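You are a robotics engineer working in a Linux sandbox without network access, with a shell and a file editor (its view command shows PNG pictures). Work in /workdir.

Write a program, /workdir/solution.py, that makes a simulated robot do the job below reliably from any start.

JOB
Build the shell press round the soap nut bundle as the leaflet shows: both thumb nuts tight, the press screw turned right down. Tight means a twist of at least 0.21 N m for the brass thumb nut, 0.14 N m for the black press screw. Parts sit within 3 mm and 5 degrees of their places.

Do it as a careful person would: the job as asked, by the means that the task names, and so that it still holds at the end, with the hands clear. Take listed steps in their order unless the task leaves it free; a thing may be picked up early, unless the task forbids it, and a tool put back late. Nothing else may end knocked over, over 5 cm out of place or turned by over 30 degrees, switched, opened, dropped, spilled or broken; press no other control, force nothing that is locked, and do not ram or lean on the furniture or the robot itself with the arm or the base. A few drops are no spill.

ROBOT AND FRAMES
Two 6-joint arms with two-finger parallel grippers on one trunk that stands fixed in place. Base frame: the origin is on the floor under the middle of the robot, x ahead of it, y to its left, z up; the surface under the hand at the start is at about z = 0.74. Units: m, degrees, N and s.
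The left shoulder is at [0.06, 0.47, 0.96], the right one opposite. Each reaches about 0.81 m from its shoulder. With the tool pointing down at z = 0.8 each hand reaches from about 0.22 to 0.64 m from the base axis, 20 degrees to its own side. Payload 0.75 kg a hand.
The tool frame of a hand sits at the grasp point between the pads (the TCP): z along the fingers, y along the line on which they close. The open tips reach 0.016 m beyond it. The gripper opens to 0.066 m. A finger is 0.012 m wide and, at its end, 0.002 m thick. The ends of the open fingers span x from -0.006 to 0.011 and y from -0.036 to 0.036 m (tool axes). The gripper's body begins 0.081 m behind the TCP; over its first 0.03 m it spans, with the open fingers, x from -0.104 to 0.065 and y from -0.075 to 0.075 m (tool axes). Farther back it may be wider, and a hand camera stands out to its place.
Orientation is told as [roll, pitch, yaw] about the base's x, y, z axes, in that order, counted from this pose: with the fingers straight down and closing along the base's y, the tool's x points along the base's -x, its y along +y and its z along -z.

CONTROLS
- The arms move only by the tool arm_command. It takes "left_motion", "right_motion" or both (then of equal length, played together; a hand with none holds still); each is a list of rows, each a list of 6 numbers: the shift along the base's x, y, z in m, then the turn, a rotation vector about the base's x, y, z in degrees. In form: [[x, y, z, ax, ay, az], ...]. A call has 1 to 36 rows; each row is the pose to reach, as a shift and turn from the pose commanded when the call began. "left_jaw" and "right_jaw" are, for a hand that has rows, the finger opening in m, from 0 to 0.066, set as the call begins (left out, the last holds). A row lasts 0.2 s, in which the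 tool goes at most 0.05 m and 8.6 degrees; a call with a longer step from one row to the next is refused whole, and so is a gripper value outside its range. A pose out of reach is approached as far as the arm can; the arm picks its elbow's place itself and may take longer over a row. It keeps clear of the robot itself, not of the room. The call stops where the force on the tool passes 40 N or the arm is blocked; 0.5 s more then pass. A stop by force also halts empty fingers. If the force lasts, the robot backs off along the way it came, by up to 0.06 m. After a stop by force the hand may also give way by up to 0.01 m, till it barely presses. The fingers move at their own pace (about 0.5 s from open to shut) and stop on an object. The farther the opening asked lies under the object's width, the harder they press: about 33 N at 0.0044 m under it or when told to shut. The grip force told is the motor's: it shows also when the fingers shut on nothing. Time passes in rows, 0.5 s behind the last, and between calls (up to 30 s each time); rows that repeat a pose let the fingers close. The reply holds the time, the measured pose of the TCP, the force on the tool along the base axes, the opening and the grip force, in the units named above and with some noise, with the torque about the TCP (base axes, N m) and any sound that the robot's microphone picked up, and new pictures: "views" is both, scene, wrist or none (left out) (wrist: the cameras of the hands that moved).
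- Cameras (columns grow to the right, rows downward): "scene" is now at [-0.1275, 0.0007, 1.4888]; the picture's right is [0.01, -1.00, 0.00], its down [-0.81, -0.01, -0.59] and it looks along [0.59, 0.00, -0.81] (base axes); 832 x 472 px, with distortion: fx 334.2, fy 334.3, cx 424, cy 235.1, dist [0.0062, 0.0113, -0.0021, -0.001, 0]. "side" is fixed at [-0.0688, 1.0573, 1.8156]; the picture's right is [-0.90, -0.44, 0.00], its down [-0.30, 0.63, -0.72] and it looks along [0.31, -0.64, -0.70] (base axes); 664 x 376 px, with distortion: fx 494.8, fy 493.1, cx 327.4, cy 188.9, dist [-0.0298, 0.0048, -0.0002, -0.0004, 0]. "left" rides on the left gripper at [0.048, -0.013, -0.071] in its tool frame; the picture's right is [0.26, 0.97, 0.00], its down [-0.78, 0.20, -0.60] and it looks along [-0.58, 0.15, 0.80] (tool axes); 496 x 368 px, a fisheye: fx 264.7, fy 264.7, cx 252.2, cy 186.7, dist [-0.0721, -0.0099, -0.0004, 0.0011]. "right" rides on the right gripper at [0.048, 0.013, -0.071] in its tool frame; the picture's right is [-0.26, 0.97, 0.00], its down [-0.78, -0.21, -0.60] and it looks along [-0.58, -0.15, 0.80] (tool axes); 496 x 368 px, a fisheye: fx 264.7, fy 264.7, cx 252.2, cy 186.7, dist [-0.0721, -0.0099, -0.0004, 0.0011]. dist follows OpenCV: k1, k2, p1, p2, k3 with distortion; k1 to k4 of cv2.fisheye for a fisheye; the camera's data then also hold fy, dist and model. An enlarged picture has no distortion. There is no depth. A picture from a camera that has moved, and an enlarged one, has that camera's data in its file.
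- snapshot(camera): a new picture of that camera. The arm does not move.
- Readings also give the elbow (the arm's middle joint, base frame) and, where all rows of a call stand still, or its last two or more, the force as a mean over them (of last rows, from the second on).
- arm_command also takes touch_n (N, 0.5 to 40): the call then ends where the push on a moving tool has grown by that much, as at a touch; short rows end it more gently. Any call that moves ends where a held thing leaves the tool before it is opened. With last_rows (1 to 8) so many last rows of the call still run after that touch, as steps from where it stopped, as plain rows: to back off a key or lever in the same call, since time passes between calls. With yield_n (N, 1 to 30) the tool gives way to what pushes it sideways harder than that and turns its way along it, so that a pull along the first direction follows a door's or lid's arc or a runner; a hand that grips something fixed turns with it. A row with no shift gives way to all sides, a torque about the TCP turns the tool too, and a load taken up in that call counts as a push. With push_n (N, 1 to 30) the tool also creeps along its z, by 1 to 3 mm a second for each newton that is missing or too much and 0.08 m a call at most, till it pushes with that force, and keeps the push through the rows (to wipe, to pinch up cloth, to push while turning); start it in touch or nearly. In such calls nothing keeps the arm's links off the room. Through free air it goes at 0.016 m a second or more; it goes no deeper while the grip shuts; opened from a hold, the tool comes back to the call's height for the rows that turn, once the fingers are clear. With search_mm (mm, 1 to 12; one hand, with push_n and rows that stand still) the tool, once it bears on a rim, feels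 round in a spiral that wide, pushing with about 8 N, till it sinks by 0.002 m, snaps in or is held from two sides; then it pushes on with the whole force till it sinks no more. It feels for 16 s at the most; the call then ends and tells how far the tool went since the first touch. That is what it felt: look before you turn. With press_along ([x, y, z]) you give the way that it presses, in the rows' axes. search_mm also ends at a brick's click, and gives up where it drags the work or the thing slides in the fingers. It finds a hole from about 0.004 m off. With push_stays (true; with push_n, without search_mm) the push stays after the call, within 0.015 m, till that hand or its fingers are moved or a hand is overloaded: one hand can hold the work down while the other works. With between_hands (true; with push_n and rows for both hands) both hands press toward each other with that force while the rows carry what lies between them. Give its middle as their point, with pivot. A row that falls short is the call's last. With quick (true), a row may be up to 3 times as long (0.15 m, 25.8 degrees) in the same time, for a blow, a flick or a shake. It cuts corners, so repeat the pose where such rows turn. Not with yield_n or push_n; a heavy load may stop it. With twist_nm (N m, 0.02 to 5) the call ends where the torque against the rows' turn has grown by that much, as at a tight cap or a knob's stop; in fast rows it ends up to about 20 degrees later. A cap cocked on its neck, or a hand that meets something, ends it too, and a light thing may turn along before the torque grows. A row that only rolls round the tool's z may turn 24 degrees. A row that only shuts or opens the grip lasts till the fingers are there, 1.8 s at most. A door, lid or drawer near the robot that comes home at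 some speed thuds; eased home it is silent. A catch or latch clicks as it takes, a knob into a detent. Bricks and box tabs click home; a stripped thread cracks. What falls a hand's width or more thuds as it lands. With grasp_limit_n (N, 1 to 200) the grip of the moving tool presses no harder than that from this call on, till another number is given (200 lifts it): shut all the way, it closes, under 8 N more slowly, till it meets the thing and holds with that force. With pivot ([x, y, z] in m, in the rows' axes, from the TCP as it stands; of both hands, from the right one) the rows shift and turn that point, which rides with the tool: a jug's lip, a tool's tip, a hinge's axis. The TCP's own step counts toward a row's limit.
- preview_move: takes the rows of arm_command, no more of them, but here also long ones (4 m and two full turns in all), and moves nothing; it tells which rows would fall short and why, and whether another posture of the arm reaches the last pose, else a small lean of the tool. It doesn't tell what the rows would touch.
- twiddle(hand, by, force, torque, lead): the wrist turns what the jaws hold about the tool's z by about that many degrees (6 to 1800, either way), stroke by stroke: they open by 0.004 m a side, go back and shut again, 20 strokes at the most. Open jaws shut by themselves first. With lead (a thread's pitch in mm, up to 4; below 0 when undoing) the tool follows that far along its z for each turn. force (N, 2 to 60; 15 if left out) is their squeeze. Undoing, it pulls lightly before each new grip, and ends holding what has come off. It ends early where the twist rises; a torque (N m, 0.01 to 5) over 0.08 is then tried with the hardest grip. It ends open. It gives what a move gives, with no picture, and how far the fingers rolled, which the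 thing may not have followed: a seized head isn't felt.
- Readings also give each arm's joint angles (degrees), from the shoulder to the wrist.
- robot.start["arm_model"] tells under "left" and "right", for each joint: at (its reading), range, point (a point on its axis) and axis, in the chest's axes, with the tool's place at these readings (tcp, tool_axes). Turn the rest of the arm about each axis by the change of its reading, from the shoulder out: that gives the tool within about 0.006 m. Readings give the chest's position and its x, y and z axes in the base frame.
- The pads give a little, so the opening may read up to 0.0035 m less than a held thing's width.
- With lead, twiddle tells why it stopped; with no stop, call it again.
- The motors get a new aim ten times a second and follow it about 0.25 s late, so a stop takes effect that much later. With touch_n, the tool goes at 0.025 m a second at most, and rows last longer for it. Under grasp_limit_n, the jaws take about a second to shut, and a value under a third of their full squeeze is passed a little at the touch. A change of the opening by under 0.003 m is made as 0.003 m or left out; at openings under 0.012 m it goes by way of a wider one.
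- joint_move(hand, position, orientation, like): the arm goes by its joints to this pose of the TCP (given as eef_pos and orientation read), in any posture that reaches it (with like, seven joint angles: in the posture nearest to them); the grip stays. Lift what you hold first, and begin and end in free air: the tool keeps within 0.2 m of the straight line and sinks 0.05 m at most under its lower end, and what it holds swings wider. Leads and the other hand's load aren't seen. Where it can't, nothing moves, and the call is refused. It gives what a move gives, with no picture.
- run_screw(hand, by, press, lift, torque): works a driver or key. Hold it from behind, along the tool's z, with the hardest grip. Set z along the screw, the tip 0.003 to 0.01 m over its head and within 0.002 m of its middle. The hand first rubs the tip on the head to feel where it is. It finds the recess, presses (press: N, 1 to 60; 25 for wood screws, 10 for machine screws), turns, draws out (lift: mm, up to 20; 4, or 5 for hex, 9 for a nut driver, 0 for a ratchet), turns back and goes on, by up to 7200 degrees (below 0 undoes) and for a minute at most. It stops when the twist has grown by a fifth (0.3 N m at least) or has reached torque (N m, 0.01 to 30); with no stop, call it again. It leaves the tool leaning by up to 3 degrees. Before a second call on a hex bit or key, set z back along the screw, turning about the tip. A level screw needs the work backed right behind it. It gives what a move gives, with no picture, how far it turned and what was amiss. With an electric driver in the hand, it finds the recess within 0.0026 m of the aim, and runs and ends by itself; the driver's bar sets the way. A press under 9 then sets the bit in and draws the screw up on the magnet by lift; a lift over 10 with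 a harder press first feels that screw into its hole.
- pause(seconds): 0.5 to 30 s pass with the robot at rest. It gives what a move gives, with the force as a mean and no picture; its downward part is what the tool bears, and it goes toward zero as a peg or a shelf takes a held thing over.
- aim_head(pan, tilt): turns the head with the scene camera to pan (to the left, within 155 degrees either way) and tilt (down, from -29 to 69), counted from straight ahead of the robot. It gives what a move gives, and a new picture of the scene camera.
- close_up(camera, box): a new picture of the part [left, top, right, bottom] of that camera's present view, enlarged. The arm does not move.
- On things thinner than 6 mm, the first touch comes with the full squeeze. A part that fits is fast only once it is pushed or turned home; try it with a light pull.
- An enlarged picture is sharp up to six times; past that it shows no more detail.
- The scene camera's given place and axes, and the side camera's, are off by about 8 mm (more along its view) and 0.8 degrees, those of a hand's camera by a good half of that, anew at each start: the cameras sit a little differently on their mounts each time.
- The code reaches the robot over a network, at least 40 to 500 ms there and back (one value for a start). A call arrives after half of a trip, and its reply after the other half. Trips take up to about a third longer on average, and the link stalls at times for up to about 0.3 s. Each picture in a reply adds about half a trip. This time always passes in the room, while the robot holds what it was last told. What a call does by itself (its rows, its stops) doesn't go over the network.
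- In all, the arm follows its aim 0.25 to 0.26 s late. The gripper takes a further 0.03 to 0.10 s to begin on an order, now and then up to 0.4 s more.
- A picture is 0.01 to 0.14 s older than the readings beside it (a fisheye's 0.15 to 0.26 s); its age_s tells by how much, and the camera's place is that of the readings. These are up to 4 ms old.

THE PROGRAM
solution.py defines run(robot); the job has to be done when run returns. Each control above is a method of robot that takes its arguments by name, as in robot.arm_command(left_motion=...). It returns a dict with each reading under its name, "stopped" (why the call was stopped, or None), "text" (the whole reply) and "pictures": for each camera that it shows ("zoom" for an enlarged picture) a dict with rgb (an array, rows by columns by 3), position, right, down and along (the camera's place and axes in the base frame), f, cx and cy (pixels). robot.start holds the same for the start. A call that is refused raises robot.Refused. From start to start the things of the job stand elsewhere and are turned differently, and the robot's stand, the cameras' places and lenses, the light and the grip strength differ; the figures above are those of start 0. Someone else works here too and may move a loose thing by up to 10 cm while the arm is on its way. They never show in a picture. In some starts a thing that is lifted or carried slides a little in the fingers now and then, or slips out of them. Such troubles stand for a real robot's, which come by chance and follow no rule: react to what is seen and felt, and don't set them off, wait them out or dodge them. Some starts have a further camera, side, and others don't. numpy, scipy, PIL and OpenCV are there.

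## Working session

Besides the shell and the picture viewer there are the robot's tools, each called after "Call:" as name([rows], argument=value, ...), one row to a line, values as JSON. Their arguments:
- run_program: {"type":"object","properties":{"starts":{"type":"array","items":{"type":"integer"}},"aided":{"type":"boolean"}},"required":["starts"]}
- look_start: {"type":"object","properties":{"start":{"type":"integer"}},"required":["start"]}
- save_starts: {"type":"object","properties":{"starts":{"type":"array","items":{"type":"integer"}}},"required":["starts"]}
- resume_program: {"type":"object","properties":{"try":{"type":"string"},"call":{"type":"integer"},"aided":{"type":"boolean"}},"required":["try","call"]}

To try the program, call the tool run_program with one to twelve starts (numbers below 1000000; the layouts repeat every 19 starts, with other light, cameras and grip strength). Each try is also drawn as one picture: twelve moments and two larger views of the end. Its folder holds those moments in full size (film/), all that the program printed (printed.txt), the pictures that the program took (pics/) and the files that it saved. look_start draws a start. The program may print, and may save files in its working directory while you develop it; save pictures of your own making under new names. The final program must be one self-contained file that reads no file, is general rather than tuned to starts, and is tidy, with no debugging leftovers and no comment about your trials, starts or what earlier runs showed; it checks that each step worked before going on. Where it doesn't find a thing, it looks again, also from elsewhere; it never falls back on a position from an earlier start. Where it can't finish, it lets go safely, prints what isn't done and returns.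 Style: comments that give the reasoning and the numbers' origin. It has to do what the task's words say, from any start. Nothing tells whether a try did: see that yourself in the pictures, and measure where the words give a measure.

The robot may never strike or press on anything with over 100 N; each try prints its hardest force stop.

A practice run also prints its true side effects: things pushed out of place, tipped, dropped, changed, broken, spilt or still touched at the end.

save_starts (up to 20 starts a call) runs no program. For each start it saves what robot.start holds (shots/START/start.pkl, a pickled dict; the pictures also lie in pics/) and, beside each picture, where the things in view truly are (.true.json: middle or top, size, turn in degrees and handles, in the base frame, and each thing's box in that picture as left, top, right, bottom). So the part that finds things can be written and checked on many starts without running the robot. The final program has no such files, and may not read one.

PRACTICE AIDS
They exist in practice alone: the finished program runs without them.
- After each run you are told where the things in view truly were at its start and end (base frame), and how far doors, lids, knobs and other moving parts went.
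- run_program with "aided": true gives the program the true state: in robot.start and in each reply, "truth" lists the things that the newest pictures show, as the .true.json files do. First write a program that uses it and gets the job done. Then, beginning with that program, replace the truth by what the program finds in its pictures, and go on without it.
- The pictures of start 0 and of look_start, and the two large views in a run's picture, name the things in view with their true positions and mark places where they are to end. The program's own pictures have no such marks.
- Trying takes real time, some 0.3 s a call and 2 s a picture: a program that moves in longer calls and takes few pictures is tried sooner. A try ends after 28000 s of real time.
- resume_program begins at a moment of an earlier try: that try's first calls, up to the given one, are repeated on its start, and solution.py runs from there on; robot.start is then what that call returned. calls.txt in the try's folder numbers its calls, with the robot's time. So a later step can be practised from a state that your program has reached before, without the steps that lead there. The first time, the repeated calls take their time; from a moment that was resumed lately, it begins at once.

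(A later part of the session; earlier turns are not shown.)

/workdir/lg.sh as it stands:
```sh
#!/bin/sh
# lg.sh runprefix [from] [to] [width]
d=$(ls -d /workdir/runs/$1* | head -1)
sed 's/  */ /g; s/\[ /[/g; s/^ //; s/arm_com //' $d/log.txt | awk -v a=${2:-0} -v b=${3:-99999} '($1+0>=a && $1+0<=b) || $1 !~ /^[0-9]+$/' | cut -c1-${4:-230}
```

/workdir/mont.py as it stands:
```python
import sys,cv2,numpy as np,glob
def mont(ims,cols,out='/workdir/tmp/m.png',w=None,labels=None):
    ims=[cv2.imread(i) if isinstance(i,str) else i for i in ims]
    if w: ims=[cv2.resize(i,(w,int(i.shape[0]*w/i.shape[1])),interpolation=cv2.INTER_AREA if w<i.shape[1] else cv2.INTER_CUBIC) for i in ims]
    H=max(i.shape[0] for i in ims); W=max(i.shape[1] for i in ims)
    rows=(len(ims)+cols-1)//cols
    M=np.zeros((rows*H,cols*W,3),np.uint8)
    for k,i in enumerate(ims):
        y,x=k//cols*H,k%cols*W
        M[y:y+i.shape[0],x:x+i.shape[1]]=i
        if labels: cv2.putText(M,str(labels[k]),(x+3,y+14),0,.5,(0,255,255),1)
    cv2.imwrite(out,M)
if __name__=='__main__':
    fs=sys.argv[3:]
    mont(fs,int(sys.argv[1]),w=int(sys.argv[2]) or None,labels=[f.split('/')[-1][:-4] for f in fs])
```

View /workdir/tmp/m.png

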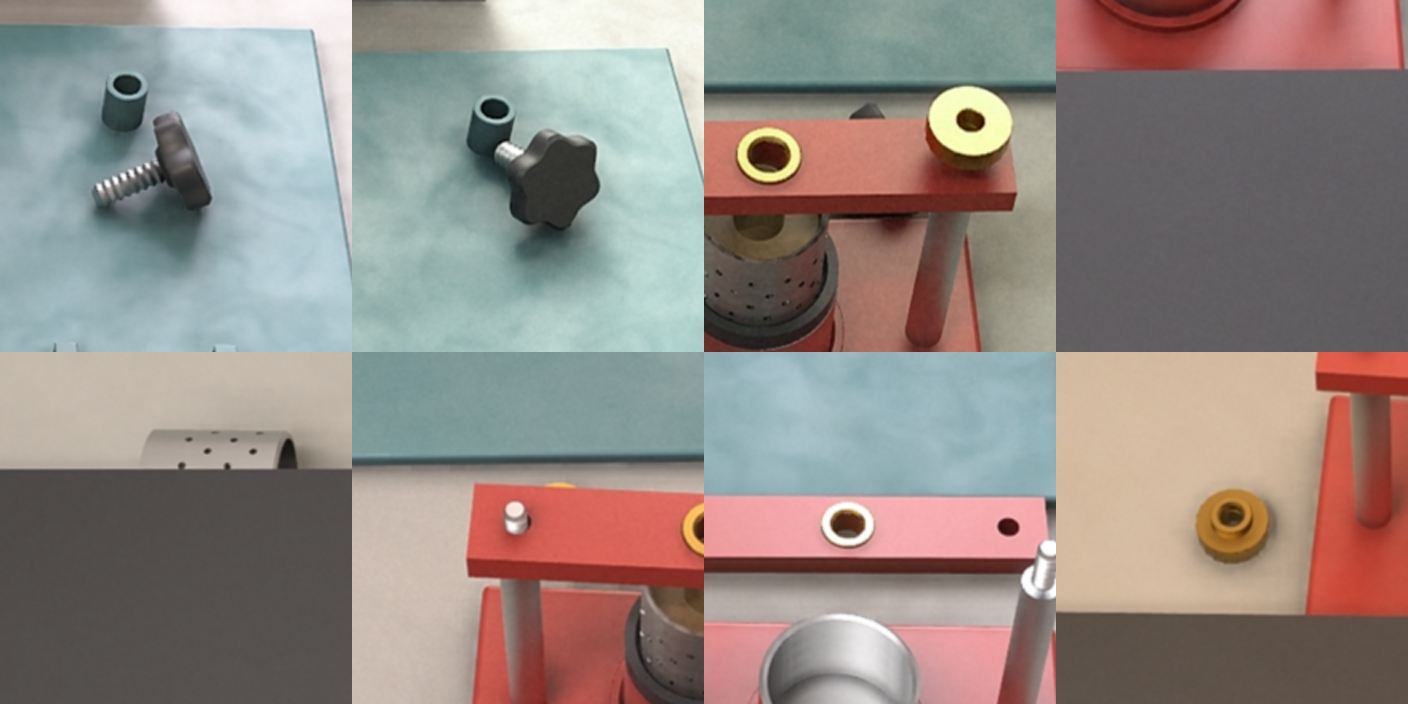

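View /workdir/tmp/full.png

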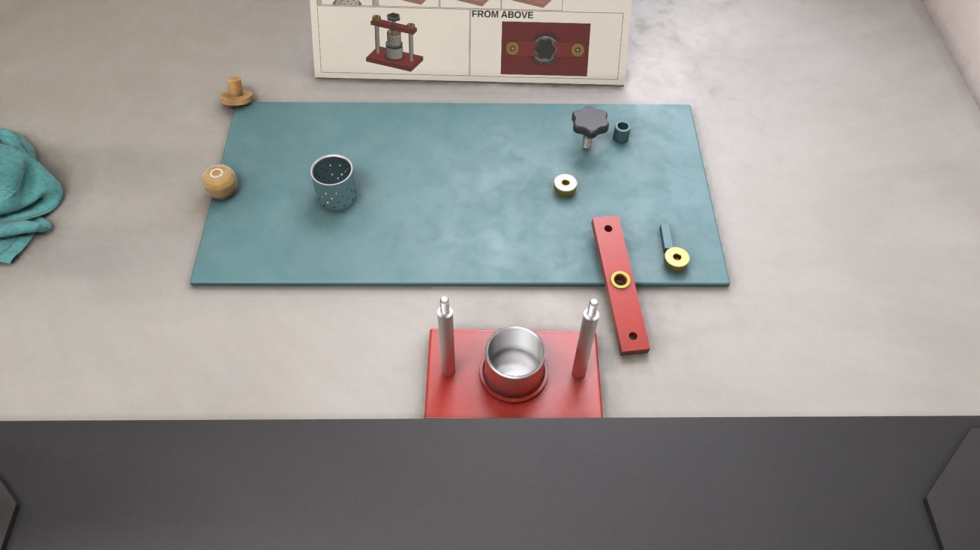

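```bash
cd /workdir && ./lg.sh 041_start46 580 660 170 | grep "PLAN\|SETBACK\|SURVEY\|TRUTH\|LOOK.*TRUE" | sed 's/LOOK . d\[[^]]*\] sup//' | cut -c1-150; echo; ./lg.sh 041_start49 454 530 200 | grep "PLAN\|SETBACK\|SURVEY\|TRUTH\|LOOK.*TRUE"| sed 's/LOOK . d\[[^]]*\] sup//' | cut -c1-150; echo; ./lg.sh 041_start51 431 515 200 | grep "PLAN\|SETBACK\|SURVEY\|FROM\|LOOK.*TRUE"| sed 's/LOOK . d\[[^]]*\] sup//' | cut -c1-150; grep -n "force" runs/041_start49/log.txt | cut -c1-250
```

```text
580 1090 SURVEY fra[263.1 -37.7 739.8] t0.0 y86.0 | nut[399.3 -32.9 747.8] t0.0 | scr[619.2 -208.7 748. ] t0.0 y31.3
580 1090 TRUTH fra[256 -39 815] y87 t0 | nut[395 -33 755] y56 t180 | scr[614 -207 773] y-88 t0
580 1090 PLAN nut right lean 0 skew 0 None
584 1103  0.81/347 | nut sup 0.89 d[0.8 -0.2 13. -76.6 161.6 0.8] [400.1 -33.1 760.8] t178.7 TRUE[395 -33 755] y56 t180
584 1103 PLAN nut left lean 150 skew 0 (array([438.1, 65.9, 763.8]), 100)
590 1126  0.85/360 | nut sup 0.88 d[1. -0.3 -0.4 -2.5 2.4 0. ] [401.1 -33.4 760.4] t177.8 TRUE[395 -33 755] y56 t180
593 1130  0.81/307 | nut sup 0.93 d[-0.1 -0.1 0.1 1.3 -0.2 -0. ] [401. -33.6 760.5] t178.6 TRUE[395 -33 755] y56 t180
603 1152  0.74/152 | nut sup 0.92 d[0.2 -0.4 -0.8 0.3 -0.5 0.2] TRUE[424 59 794] y-155 t98
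614 1170 SURVEY fra[263.1 -37.7 739.8] t0.0 y86.0 | nut[439.3 70.3 762. ] t90.4 | scr[619.3 -208.7 747.9] t0.0 y31.3
614 1170 TRUTH fra[256 -39 815] y87 t0 | nut[427 64 762] y149 t90 | scr[614 -207 773] y-88 t0
614 1170 PLAN nut right lean 52 skew 0 (array([434.6, -80.2, 748. ]), 0)
618 1193  0.91/173 | nut sup 0.92 d[-0.5 0.5 -0.7 0.5 0. -0.6] [438.8 70.9 761.2] t90.8 TRUE[427 64 762] y149 t90
621 1197  0.92/149 | nut sup 0.93 d[-0.2 -0.3 0.2 0. -0. 0.1] [438.6 70.5 761.5] t90.8 TRUE[427 64 762] y149 t90
631 1222  0.72/216 | nut sup 0.84 d[0.2 -0.5 -0.2 -0. -0.2 -0. ] TRUE[428 -77 787] y-27 t1
638 1233  0.76/251 | nut sup 0.89 d[-1.2 1.1 -1. -0.1 0.3 -0. ] [435.2 -78.6 747.4] t0.0 TRUE[431 -80 755] y-27 t0
638 1233 PLAN nut right lean 0 skew 0 None
642 1243  0.83/281 | nut sup 0.91 d[2.1 -0.4 0.9 -0. 0. -0. ] [437.3 -79.1 748.3] t0.0 TRUE[431 -80 755] y-27 t0
645 1247  0.84/240 | nut sup 0.99 d[-0. 0. 0.2 0. 0. -0. ] [437.3 -79. 748.6] t0.0 TRUE[431 -80 755] y-27 t0
651 1259  0.79/449 | nut sup 0.95 d[-0.6 0.5 -0.1 0.1 -0.1 0. ] TRUE[252 -103 920] y-10 t0
655 1265  0.83/429 | nut sup 0.96 d[0. 0.1 -0.1 -0.2 -0.1 0. ] TRUE[251 -106 902] y-11 t0

454 959 !! SETBACK in send : a move ended early: the held thing left the tool (injected)
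464 972 SURVEY fra[250.3 -46.9 738.6] t0.0 y104.2 | nut[407.6 5.6 747.8] t0.0 | nut[555.5 -150.1 747.9] t0.0 | scr[592.1 -221.8 748. ] t0.0 y27.5
464 972 TRUTH fra[248 -49 815] y-76 t0 | nut[410 2 755] y116 t180 | nut[553 -155 755] y48 t0 | scr[589 -227 773] y-93 t0
464 972 PLAN nut right lean 8 skew 0 None
468 986  0.83/224 | nut sup 0.90 d[2.1 1.3 14.5 10.8 179.4 0.7] [409.7 6.9 762.3] t179.5 TRUE[410 2 755] y116 t180
468 986 PLAN nut right lean 150 skew 0 (array([438.1, -59.3, 763.8]), 100)
471 1006  0.77/425 | nut sup 0.95 d[1.6 -0.1 -0.7 -0.1 0.4 0. ] [411.3 6.8 761.6] t179.6 TRUE[410 2 755] y116 t180
474 1010  0.71/282 | nut sup 0.98 d[-0.3 -0.1 -0.4 -0. 0.8 0. ] [411. 6.7 761.2] t179.0 TRUE[410 2 755] y116 t180
484 1034  0.78/272 | nut sup 0.98 d[0.1 0.2 0.1 -0.1 -0.8 -0.1] TRUE[432 -56 792] y-100 t99
495 1052 SURVEY fra[250.3 -46.9 738.5] t0.0 y104.2 | nut[442.7 -72.6 747.9] t0.0 | nut[555.5 -150.1 747.9] t0.0 | scr[592.1 -221.7 748. ] t0.0 y27.4
495 1052 TRUTH fra[248 -49 815] y-76 t0 | nut[441 -77 755] y113 t0 | nut[553 -155 755] y48 t0 | scr[589 -227 773] y-93 t0
495 1052 PLAN nut right lean 0 skew 0 None
499 1064  0.81/276 | nut sup 0.88 d[-0.2 0.3 0.3 0. -0. 57.7] [442.4 -72.3 748.2] t0.0 TRUE[441 -77 755] y113 t0
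502 1069  0.79/254 | nut sup 0.95 d[0.1 0.1 0.1 -0. -0. -0. ] [442.5 -72.3 748.3] t0.0 TRUE[441 -77 755] y113 t0
510 1086  0.86/550 | nut sup 0.99 d[0.1 -0.3 0.4 0.3 0.3 -0. ] TRUE[236 19 913] y135 t1
514 1092  0.86/582 | nut sup 0.96 d[-0. -0. 0. -0. -0.1 -0. ] TRUE[233 15 901] y135 t0
520 1102  0.86/641 | nut sup 0.92 d[1.3 1.2 -0.5 -0.3 0.5 -0.1] [234.5 16.5 887.1] t0.5 seat[0.2 -0.6 7.2] t0.5 TRUE[233 16 895] y130 t0
520 1102 PLAN nut right lean 8 skew 0 None
523 1111  0.93/193 | nut sup 0.94 d[-0.1 0.7 0.3 -0. -0. -0. ] [554.9 -149.2 748.2] t0.0 TRUE[553 -155 755] y48 t0
526 1115  0.90/197 | nut sup 0.96 d[0. 0.1 -0. 0. 0. 0. ] [554.9 -149.2 748.1] t0.0 TRUE[553 -155 755] y48 t0

431 796 SURVEY fra[263.7 -39.1 739.9] t0.0 y86.6 | nut MISSING TRUE[352 28 747] y-105 t180 | nut[491.4 -173.4 747.9] t0.0 | scr[612.1 -194.5 747.9] t0
435 796 SURVEY fra[263.7 -39.1 739.8] t0.0 y86.6 | nut MISSING TRUE[352 28 747] y-105 t180 | nut[491.4 -173.4 747.9] t0.0 | scr[612.1 -194.5 748. ] t0
438 817 FROM nut[358. 17.4 740. ] t0.0 TRUE[352 28 747] y-105 t180
438 817 PLAN nut left lean -8 skew 0 None
441 826  0.85/280 | nut sup 0.91 d[0.8 -0.3 13.6 96. 152.1 1.2] [358.9 17.1 753.6] t179.2 TRUE[352 28 747] y-105 t180
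441 826 PLAN nut left lean 150 skew 0 (array([438.1, 82. , 763.8]), 100)
444 842  0.88/248 | nut sup 0.97 d[0.2 -0.3 -2. -0.3 0.6 0. ] [359.1 16.9 751.6] t179.7 TRUE[352 28 747] y-105 t180
447 846  0.86/237 | nut sup 0.97 d[0.1 -0.1 1.1 0.7 0.3 0. ] [359.2 16.8 752.7] t179.0 TRUE[352 28 747] y-105 t180
454 863  0.73/248 | nut sup 0.99 d[0.5 -0. -0. 0.1 -0.1 0.1] TRUE[425 87 791] y142 t99
465 880 SURVEY fra[263.7 -39.1 739.8] t0.0 y86.6 | nut[438.4 83.5 761.7] t90.6 | nut[491.4 -173.4 747.9] t0.0 | scr[612.1 -194.6 748. ] t0.0 y29.6
465 880 PLAN nut right lean 52 skew 0 (array([434.6, 40.9, 748. ]), 0)
469 904  0.85/169 | nut sup 0.87 d[-0.7 0.3 0. 0.2 -0.4 -0.8] [437.7 83.7 761.7] t91.0 TRUE[428 90 762] y152 t90
472 909  0.86/149 | nut sup 0.91 d[0. -0.4 0.5 -0.2 0.1 0.1] [437.7 83.3 762.2] t90.8 TRUE[428 90 762] y152 t90
481 930  0.80/145 | nut sup 0.83 d[0.3 -0. -0.5 -0. 0. 0. ] TRUE[425 54 782] y79 t1
488 941  0.71/219 | nut sup 0.80 d[0.6 1. -0.6 -0.5 0.6 -0. ] [437.6 43.6 748.8] t0.0 TRUE[430 55 755] y78 t0
488 941 PLAN nut left lean 0 skew 0 None
494 958  0.89/226 | nut sup 0.87 d[-0.1 0.1 -0.2 0. 0. 0. ] [437.5 43.7 748.6] t0.0 TRUE[430 55 755] y78 t0
497 962  0.86/171 | nut sup 0.93 d[-0.1 -0.1 0.2 -0. -0. -0. ] [437.5 43.6 748.8] t0.0 TRUE[430 55 755] y78 t0
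503 974  0.82/462 | nut sup 0.96 d[-0.1 -0.3 0. -0.1 0. 0. ] TRUE[263 34 918] y63 t0
507 979  0.79/410 | nut sup 0.94 d[0.1 0. -0.1 -0.1 0.1 0. ] TRUE[261 39 900] y64 t1
514 989  0.83/528 | nut sup 0.95 d[-0.8 1.4 -0.6 -0.1 0.6 -0. ] [267.2 28.4 888.1] t0.5 seat[0.4 0.6 6.9] t0.5 TRUE[261 38 895] y63 t0
514 989 PLAN nut right lean 0 skew 0 None
160:152  325    arm_com  l [267.  -26.6 782.9] o58.3 F[ 0 -1  0] w[36 38 48] stopped in row 1 (left hand): the force on the tool passed its limit at 51 
```

```bash
cd /workdir && ./lg.sh 041_start49 289 375 220 | grep -v "settled\|^[0-9]* [0-9]* l \[.*bun\[" | sed 's/LOOK . d\[[^]]*\] sup//' | cut -c1-170 | head -90
```

```text
289 590 !! SETBACK in send : a move ended early: the held thing left the tool (injected)
289 590 == recover
290 591 l [310.2 -17.3 925.5] o0.0 F[-1 4 0] w[3 90 -2] 
291 593 l [310.2 -17.4 925.4] o15.8 F[-2 4 -1] w[3 90 -2] 
292 596 l [311.2 -18.7 973.7] o15.8 F[-6 9 -3] w[3 102 -2] 
293 597 joint_m l [311.2 -19. 969.6] o15.8 F[1 -1 2] w[3 102 -2] 
294 602 l [249.4 501. 1052.8] o15.8 F[3 0 2] w[4 93 -7] 
295 603 l [249.2 501.3 1052.4] o15.8 F[3 0 1] w[4 93 -7] 
299 603 SURVEY fra[250.1 -46.8 738.8] t0.0 y104.3 | bun[299.2 27.2 765.2] t108.8 | ram[428. 153.9 747.8] t0.0 | bri[403.3 -168.4 753.2] t16.5 y94.9 | nut[509.5 -285.2 747
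299 603 TRUTH fra[248 -49 815] y-76 t0 | bun[315 29 755] y-68 t180 | ram[428 150 763] y-76 t0 | bri[397 -172 762] y95 t16 | nut[505 -290 755] y57 t0 | nut[553 -155 755] y
299 603 == fit bundle
299 603 PLAN bundle left lean -58 skew 0 (array([437.3, 21.1, 753.3]), 20)
299 603 == pick left bundle
300 627 l [420.8 153.1 893.6] o62.6 F[-6 3 -1] w[36 98 -98] 
301 630 l [361.9 55.5 794.3] o62.6 F[-8 7 2] w[46 100 -124] 
303 630  0.71/457 | bundle sup 0.77 d[16.6 5.6 4.1 -60. 45.5 59. ] [315.8 32.8 769.4] t179.4 TRUE[315 29 755] y-68 t180
303 630 PLAN bundle left lean -135 skew 0 (array([442.3, 64.7, 766.9]), 90)
303 630 == pick left bundle
304 644 l [359.5 58.4 804.8] o62.6 F[8 -6 -2] w[45 86 -121] 
306 644  0.68/576 | bundle sup 0.78 d[-1.4 -1.7 -1.2 0.3 1.2 -0. ] [314.4 31.1 768.2] t179.4 TRUE[315 29 755] y-68 t180
307 648 l [339.8 45.6 783.1] o62.6 F[-1 0 2] w[46 82 -121] 
309 648  0.71/550 | bundle sup 0.82 d[0. -0. -0.2 -1.2 1.2 0. ] [314.4 31.1 768. ] t177.8 TRUE[315 29 755] y-68 t180
310 652 l [321.4 35.9 762. ] o62.6 F[0 0 2] w[48 79 -123] 
311 653 l [321.2 35.7 762. ] o38.5 F[0 0 5] w[49 79 -123] tw-0.07 g23 
312 656 == set_down left
317 668  0.84/232 | bundle sup 0.88 d[0.2 -0.5 -1. -0.2 -1.2 0.2] TRUE[435 48 795] y150 t88
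319 674 == release left
321 677 l [439.1 59. 774.2] o53.6 F[0 0 1] w[56 68 70] 
322 680 l [456.3 87.9 804.3] o53.3 F[8 -4 -3] w[54 72 71] 
322 680 == seek bundle
323 685 l [254.5 498. 1063. ] o53.3 F[3 0 2] w[5 93 -6] 
327 685 SURVEY fra[250.2 -46.8 738.7] t0.0 y104.3 | bun[433.3 67.7 769.7] t100.5 | ram[428. 153.9 747.9] t0.0 | bri[403.1 -168.4 753.5] t16.4 y94.9 | nut[509.5 -285.2 747
327 685 TRUTH fra[248 -49 815] y-76 t0 | bun[427 50 767] y150 t95 | ram[428 150 763] y-76 t0 | bri[397 -172 762] y95 t16 | nut[506 -290 755] y57 t0 | nut[553 -155 755] y4
327 685 PLAN bundle right lean -58 skew 0 (array([437.3, 12.2, 753.3]), 20)
327 685 == pick right bundle
328 711 r [404.5 6.4 809.8] o62.6 F[-2 -3 3] w[47 16 -60] 
329 712 r [404.9 6.7 809.9] o62.6 F[-3 -3 2] w[47 16 -60] 
331 712  0.85/198 | bundle sup 0.80 d[2. 0.7 -4. -7.4 4. -4. ] [435.3 68.4 765.7] t92.1 TRUE[427 50 767] y150 t95
332 718 r [419.5 34. 793.6] o62.6 F[-4 -5 1] w[14 25 -23] 
334 718  0.87/205 | bundle sup 0.79 d[0.1 -0. -0.2 -0.3 0.2 -0.2] [435.4 68.3 765.5] t91.7 TRUE[427 50 767] y150 t95
335 722 r [424.7 47.2 774.8] o62.6 F[-4 -4 1] w[14 26 -22] 
336 724 r [424.9 47.7 775.2] o62.6 F[-3 -5 1] w[13 26 -22] 
337 725 r [424.6 48.4 775.6] o37.8 F[-4 -4 2] w[14 26 -22] tw-0.01 g23 
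338 728 r [424.2 47.7 805.8] o37.8 F[1 0 -4] w[12 31 -20] bun[65.5 -207.2 -7.2] 
338 728 == set_down right
339 733 r [433.8 22. 826.2] o37.8 F[-3 -3 0] w[31 48 46] bun[25.3 -208.4 3. ] 
340 737 r [437.1 11.2 807.3] o37.8 F[1 1 2] w[46 55 83] bun[13.3 -196.1 -20.1] 
342 737  0.78/243 | bundle sup 0.83 d[-0.4 -0. -1.7 -0.1 -1.2 -0.2] TRUE[434 12 797] y49 t23
343 741 r [435.9 9.7 782.4] o37.8 F[-4 -3 1] w[48 54 80] bun[9. -195.7 -43.9] 
344 743 r [437.2 10.6 775.3] o37.8 F[-5 -3 2] w[48 54 80] bun[9.4 -197.3 -51. ] 
344 743 == release right
345 744 r [437.3 10.7 775.3] o37.8 F[3 2 0] w[48 54 80] bun[9.5 -197.5 -51. ] 
346 746 r [437.2 10.6 774.5] o52.9 F[4 3 -1] w[48 53 79] 
347 748 r [447.6 -16.1 809.7] o52.9 F[5 5 -2] w[47 56 79] 
347 748 == seek bundle
348 753 r [254.2 -497.2 1064.9] o52.9 F[2 0 2] w[2 94 -12] 
349 755 r [253.8 -497.3 1065.2] o52.9 F[2 0 1] w[2 94 -12] 
353 755 SURVEY fra[250.2 -46.8 738.7] t0.0 y104.2 | bun[439.1 10.1 747.8] t0.0 | ram[428. 153.9 747.9] t0.0 | bri[403.1 -168.4 753.4] t16.4 y94.9 | nut[509.4 -285.2 747.9
353 755 TRUTH fra[248 -49 815] y-76 t0 | bun[438 6 763] y52 t0 | ram[428 150 763] y-76 t0 | bri[397 -172 762] y95 t16 | nut[506 -290 755] y57 t0 | nut[553 -155 755] y48 t
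353 755 PLAN bundle left lean 8 skew 0 None
353 755 == pick left bundle
354 766 l [430.7 21.5 818.9] o63.4 F[-5 6 1] w[4 69 3] 
355 768 l [431.3 20.1 819. ] o63.4 F[-5 7 0] w[4 69 4] 
357 768  0.85/299 | bundle sup 0.80 d[0.2 0.3 -0.3 -0. 0. -0. ] [439.2 10.4 747.5] t0.0 TRUE[438 6 763] y52 t0
358 773 l [435.2 13.9 795.5] o63.4 F[-2 3 2] w[4 66 3] 
360 773  0.83/271 | bundle sup 0.81 d[0.7 0.4 0.4 -0.4 -2.1 -0. ] [439.9 10.7 748. ] t2.2 TRUE[438 6 763] y52 t0
361 776 l [438.1 12.4 777.2] o63.4 F[1 0 1] w[2 62 4] 
362 778 l [438.1 12.4 776.6] o38.2 F[3 -3 8] w[2 61 4] tw-0.10 g23 
363 780 == insert left
366 785  0.83/666 | bundle sup 0.79 d[0.1 0.1 1.9 -0.3 0.6 0. ] TRUE[250 -52 883] y51 t2
371 793  0.87/725 | bundle sup 0.77 d[-0.3 0.4 0.5 -0.6 0. 0.1] TRUE[249 -49 870] y51 t1
374 801 == release left
```

```bash
cd /workdir && ./lg.sh 041_start49 128 170 200 | cut -c1-190; echo; ./lg.sh 041_start41 30 56 200 | cut -c1-160 | grep -v "^[0-9]* [0-9]* [lr] \["; echo; ./lg.sh 041_start45 555 570 160 | tail -22
```

```text
128 277 r [250.7 -495.4 1059.2] o65.9 F[3 -1 2] w[2 94 -12] 
129 278 r [250.7 -495.5 1059.1] o65.9 F[1 0 2] w[2 94 -12] 
130 283 l [312.8 -9.3 831.8] o65.9 F[-6 7 0] w[36 90 51] 
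131 284 l [307.7 -14.6 825.8] o65.9 F[-4 5 1] w[36 90 51] 
133 284 LOOK l d[-2.2 2.8 0.5 0.8 -0.1 0.1] sup 0.85/536 | cup sup 0.72 d[4.3 -2.3 -7.4 -2.4 -15.3 7. ] [250.3 -42.3 749.5] t36.3 TRUE[567 72 770] y-92 t0
133 284 PLAN cup left lean 0 skew 0 None
133 284 == pick left cup
134 293 l [300.1 -13.4 823.7] o65.9 F[-1 0 2] w[40 80 47] 
136 293 LOOK l d[0. -0. 0.3 -0. 0. 0. ] sup 0.80/559 | cup sup 0.74 d[3.6 -2.2 -0.9 -3.1 -7.2 4.5] [253.9 -44.5 748.6] t32.3 TRUE[567 72 770] y-92 t0
137 297 l [281.4 -20.8 800.9] o65.9 F[6 -6 -3] w[42 62 44] 
139 297 LOOK l d[0.4 -0.2 0. -0.2 0.2 0. ] sup 0.89/550 | cup sup 0.81 d[6.4 -2.5 -6.8 -2.7 -14.6 7.6] [260.3 -47. 741.8] t27.0 TRUE[567 72 770] y-92 t0
140 302 l [288. -13.1 798.2] o65.9 F[9 -3 -2] w[36 37 47] 
141 304 l [285.7 -13.1 798.8] o65.9 F[8 8 5] w[36 37 47] 
142 306 l [282. -13.8 796.7] o65.9 F[8 11 8] w[37 38 47] 
143 308 l [275.6 -15.5 795. ] o65.9 F[5 18 10] w[36 38 48] 
144 310 l [270.1 -17.2 794.1] o65.9 F[6 18 10] w[36 38 48] 
145 312 l [265. -20. 792.7] o65.9 F[5 17 10] w[37 38 48] 
145 312 settled [2.7 2. 2.2] rot [0.4 0.6 -0.3]
146 314 l [266.1 -23.2 784.2] o66.2 F[2 26 18] w[37 38 48] 
147 316 l [266.7 -25.4 784.7] o66.2 F[0 31 21] w[37 37 47] 
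148 318 l [268.5 -28.5 784.6] o65.9 F[1 29 23] w[37 36 48] 
149 320 l [268.5 -28.5 784.6] o65.9 F[2 27 24] w[37 36 48] 
150 322 l [268.6 -28.5 784.6] o65.9 F[2 26 24] w[38 36 48] 
151 324 l [268.4 -28.5 784.6] o65.9 F[3 25 24] w[37 36 48] 
151 324 settled [-1.3 -3. -2.2] rot [-0.4 -0.1 0.4]
152 325 l [267. -26.6 782.9] o58.3 F[0 -1 0] w[36 38 48] stopped in row 1 (left hand): the force on the tool passed its limit at 51 
153 327 l [266.4 -22.9 810.7] o58.3 F[0 -2 -3] w[34 41 52] cup[-7. 4.7 13.4] 
153 327 == insert left
154 332 l [263.7 -32.6 956.5] o58.3 F[-4 8 -2] w[10 86 36] cup[-1.3 4.4 154.5] 
155 334 l [264.2 -31.4 958.9] o65.9 F[-3 9 -2] w[5 95 26] cup[5. 0.9 156.6] 
156 336 l [264.2 -31.7 958.9] o0.0 F[-3 6 -1] w[5 95 26] cup[4.7 0.8 156.6] 
156 336 !! SETBACK in send : a move ended early: the held thing left the tool (injected)
156 336 == recover
157 337 l [264.3 -31.7 958.9] o0.0 F[-2 6 -1] w[5 95 26] 
158 339 l [264.3 -31.8 958.8] o15.8 F[-1 2 0] w[5 95 26] 
159 342 l [264.4 -29.8 1007.5] o15.8 F[-4 10 -4] w[4 109 26] 
160 343 joint_m l [264.2 -29.8 1002. ] o15.8 F[-1 1 1] w[4 109 26] 
161 348 l [250.8 499. 1052.7] o15.8 F[3 1 3] w[4 93 -6] 
162 349 l [250. 500. 1052.2] o15.8 F[3 0 2] w[4 93 -6] 
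166 349 SURVEY fra[250.7 -46.8 738.5] t0.0 y104.2 | cup[568.6 77. 747.3] t0.0 | sie[617.3 239.9 747.9] t0.0 | bas[516.6 163.1 747.8] t0.0 | bun[512.4 222.4 747.9] t0.0 | ram[428. 153.9 747.9
166 349 TRUTH fra[248 -49 815] y-76 t0 | cup[567 72 770] y-92 t0 | sie[618 234 756] y100 t0 | bas[517 158 772] y0 t0 | bun[513 217 763] y-93 t0 | ram[428 150 763] y-76 t0 | bri[397 -172 762]
166 349 == fit cup
166 349 PLAN cup left lean 15 skew 0 (array([434.8, 51.7, 748. ]), 0)
166 349 == pick left cup
167 363 l [549.4 91.2 834.2] o65.9 F[-8 5 2] w[5 68 0] 
168 364 l [549.7 90.9 834.1] o65.9 F[-6 5 1] w[5 68 0] 
170 364 LOOK l d[-0.6 1.2 1. 0.1 0.2 0.2] sup 0.82/444 | cup sup 0.99 d[0.3 -0.1 0.4 -0. 0. -0. ] [568.9 77. 747.7] t0.0 TRUE[567 72 770] y-92 t0

34 68 !! SETBACK in send : a move ended early: stopped in row 6 (left hand): the held thing left the tool; the commanded pose is now the measured one
34 68 == leave_posts
43 83 !! SETBACK in survey : the frame is not in sight
43 83 == recover
47 83 SURVEY fra[331.8 -13.5 741.5] t3.1 y41.1 | cup[636.9 -45.6 747.5] t0.0 | sie[538.3 214.9 747.8] t0.0 | bas[578.4 116. 747.7] t0.0 | bun[434.5 129.2 746. ]
47 83 TRUTH fra[337 -23 819] y-139 t3 | cup[646 -57 770] y127 t0 | sie[550 204 756] y50 t0 | bas[589 105 772] y67 t0 | bun[443 119 763] y-15 t0 | ram[409 210 76
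47 83 DRAG [('left', [1.0, 82.0, 37.0, -24.0]), ('right', [-1.0, 82.0, 24.0, 0.0])] [295.9 -26.7 740.8] [260. -40. 740.] 90.0
47 83 == take_posts
50 109 LOOK l d[-2.1 -2.6 -0.7 -0.9 0.2 -0.7] sup 0.77/673 | frame sup 0.83 d[-0.2 -2.3 -1.5 -1.3 -0.1 -0.8] [331.6 -15.8 740. ] t3.1 y40.4 TRUE[337 -23 819] y-
53 113 LOOK l d[-0.7 -0.6 0.1 -0.2 -0. 0.2] sup 0.78/640 | frame sup 0.77 d[-1. 0.5 0.4 0.1 0. 0.4] [330.6 -15.2 740.4] t3.0 y40.7 TRUE[337 -23 819] y-139 t3
54 117 settled [0.5 0.6 0.5] rot [-0.4 0.1 0. ]

560 1099 == check_placed right screw
562 1099 LOOK r d[2.3 -0.6 -0. 0.3 0.3 -0. ] sup 0.76/708 | screw sup 0.88 d[1.4 -0.9 -0.5 -0. 0.1 -0.1] [265.7 -39.7 875. ] t0.3 y51.5 seat[-0.3 -0.1 9.5] t0.3
563 1106 r [251.9 -497.3 1061. ] o56.8 F[3 -1 2] w[0 92 -11] 
567 1106 !! SETBACK in survey : the frame is not in sight
567 1106 Traceback (most recent call last):
File "solution.py", line 2407, in run
J.run()
~~~~~^^
File "solution.py", line 2458, in _run
self.overview()
~~~~~~~~~~~~~^^
File "solution.py", line 1870, in overview
self.eyes.survey()
~~~~~~~~~~~~~~~~^^
File "solution.py", line 2302, in g
try: r = f(self, *a, **k)
~^^^^^^^^^^^^^^^
File "solution.py", line 1698, in survey
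raise Setback('the frame is not in sight')
<run_path>.Setback: the frame is not in sight

567 1106 END fitted 9 real 1681 s cpu 196
```

```bash
cd /workdir && python3 mont.py 2 760 runs/041_start49/looks/{133,139}.jpg runs/041_start42/looks/0{76,80}.jpg runs/041_start43/looks/{213,219}.jpg 2>&1 | tail -1; ls runs/041_start42/looks | head -30 | tr '\n' ' '
```

```text
011_survey.pkl 015.jpg 015.pkl 018.jpg 018.pkl 022.jpg 022.pkl 025.jpg 025.pkl 047_survey.pkl 051.jpg 051.pkl 054.jpg 054.pkl 072_survey.pkl 076.jpg 076.pkl 080.jpg 080.pkl 086.jpg 086.pkl 089.jpg 089.pkl 104_survey.pkl 108.jpg 108.pkl 111.jpg 111.pkl 117.jpg 117.pkl 
```

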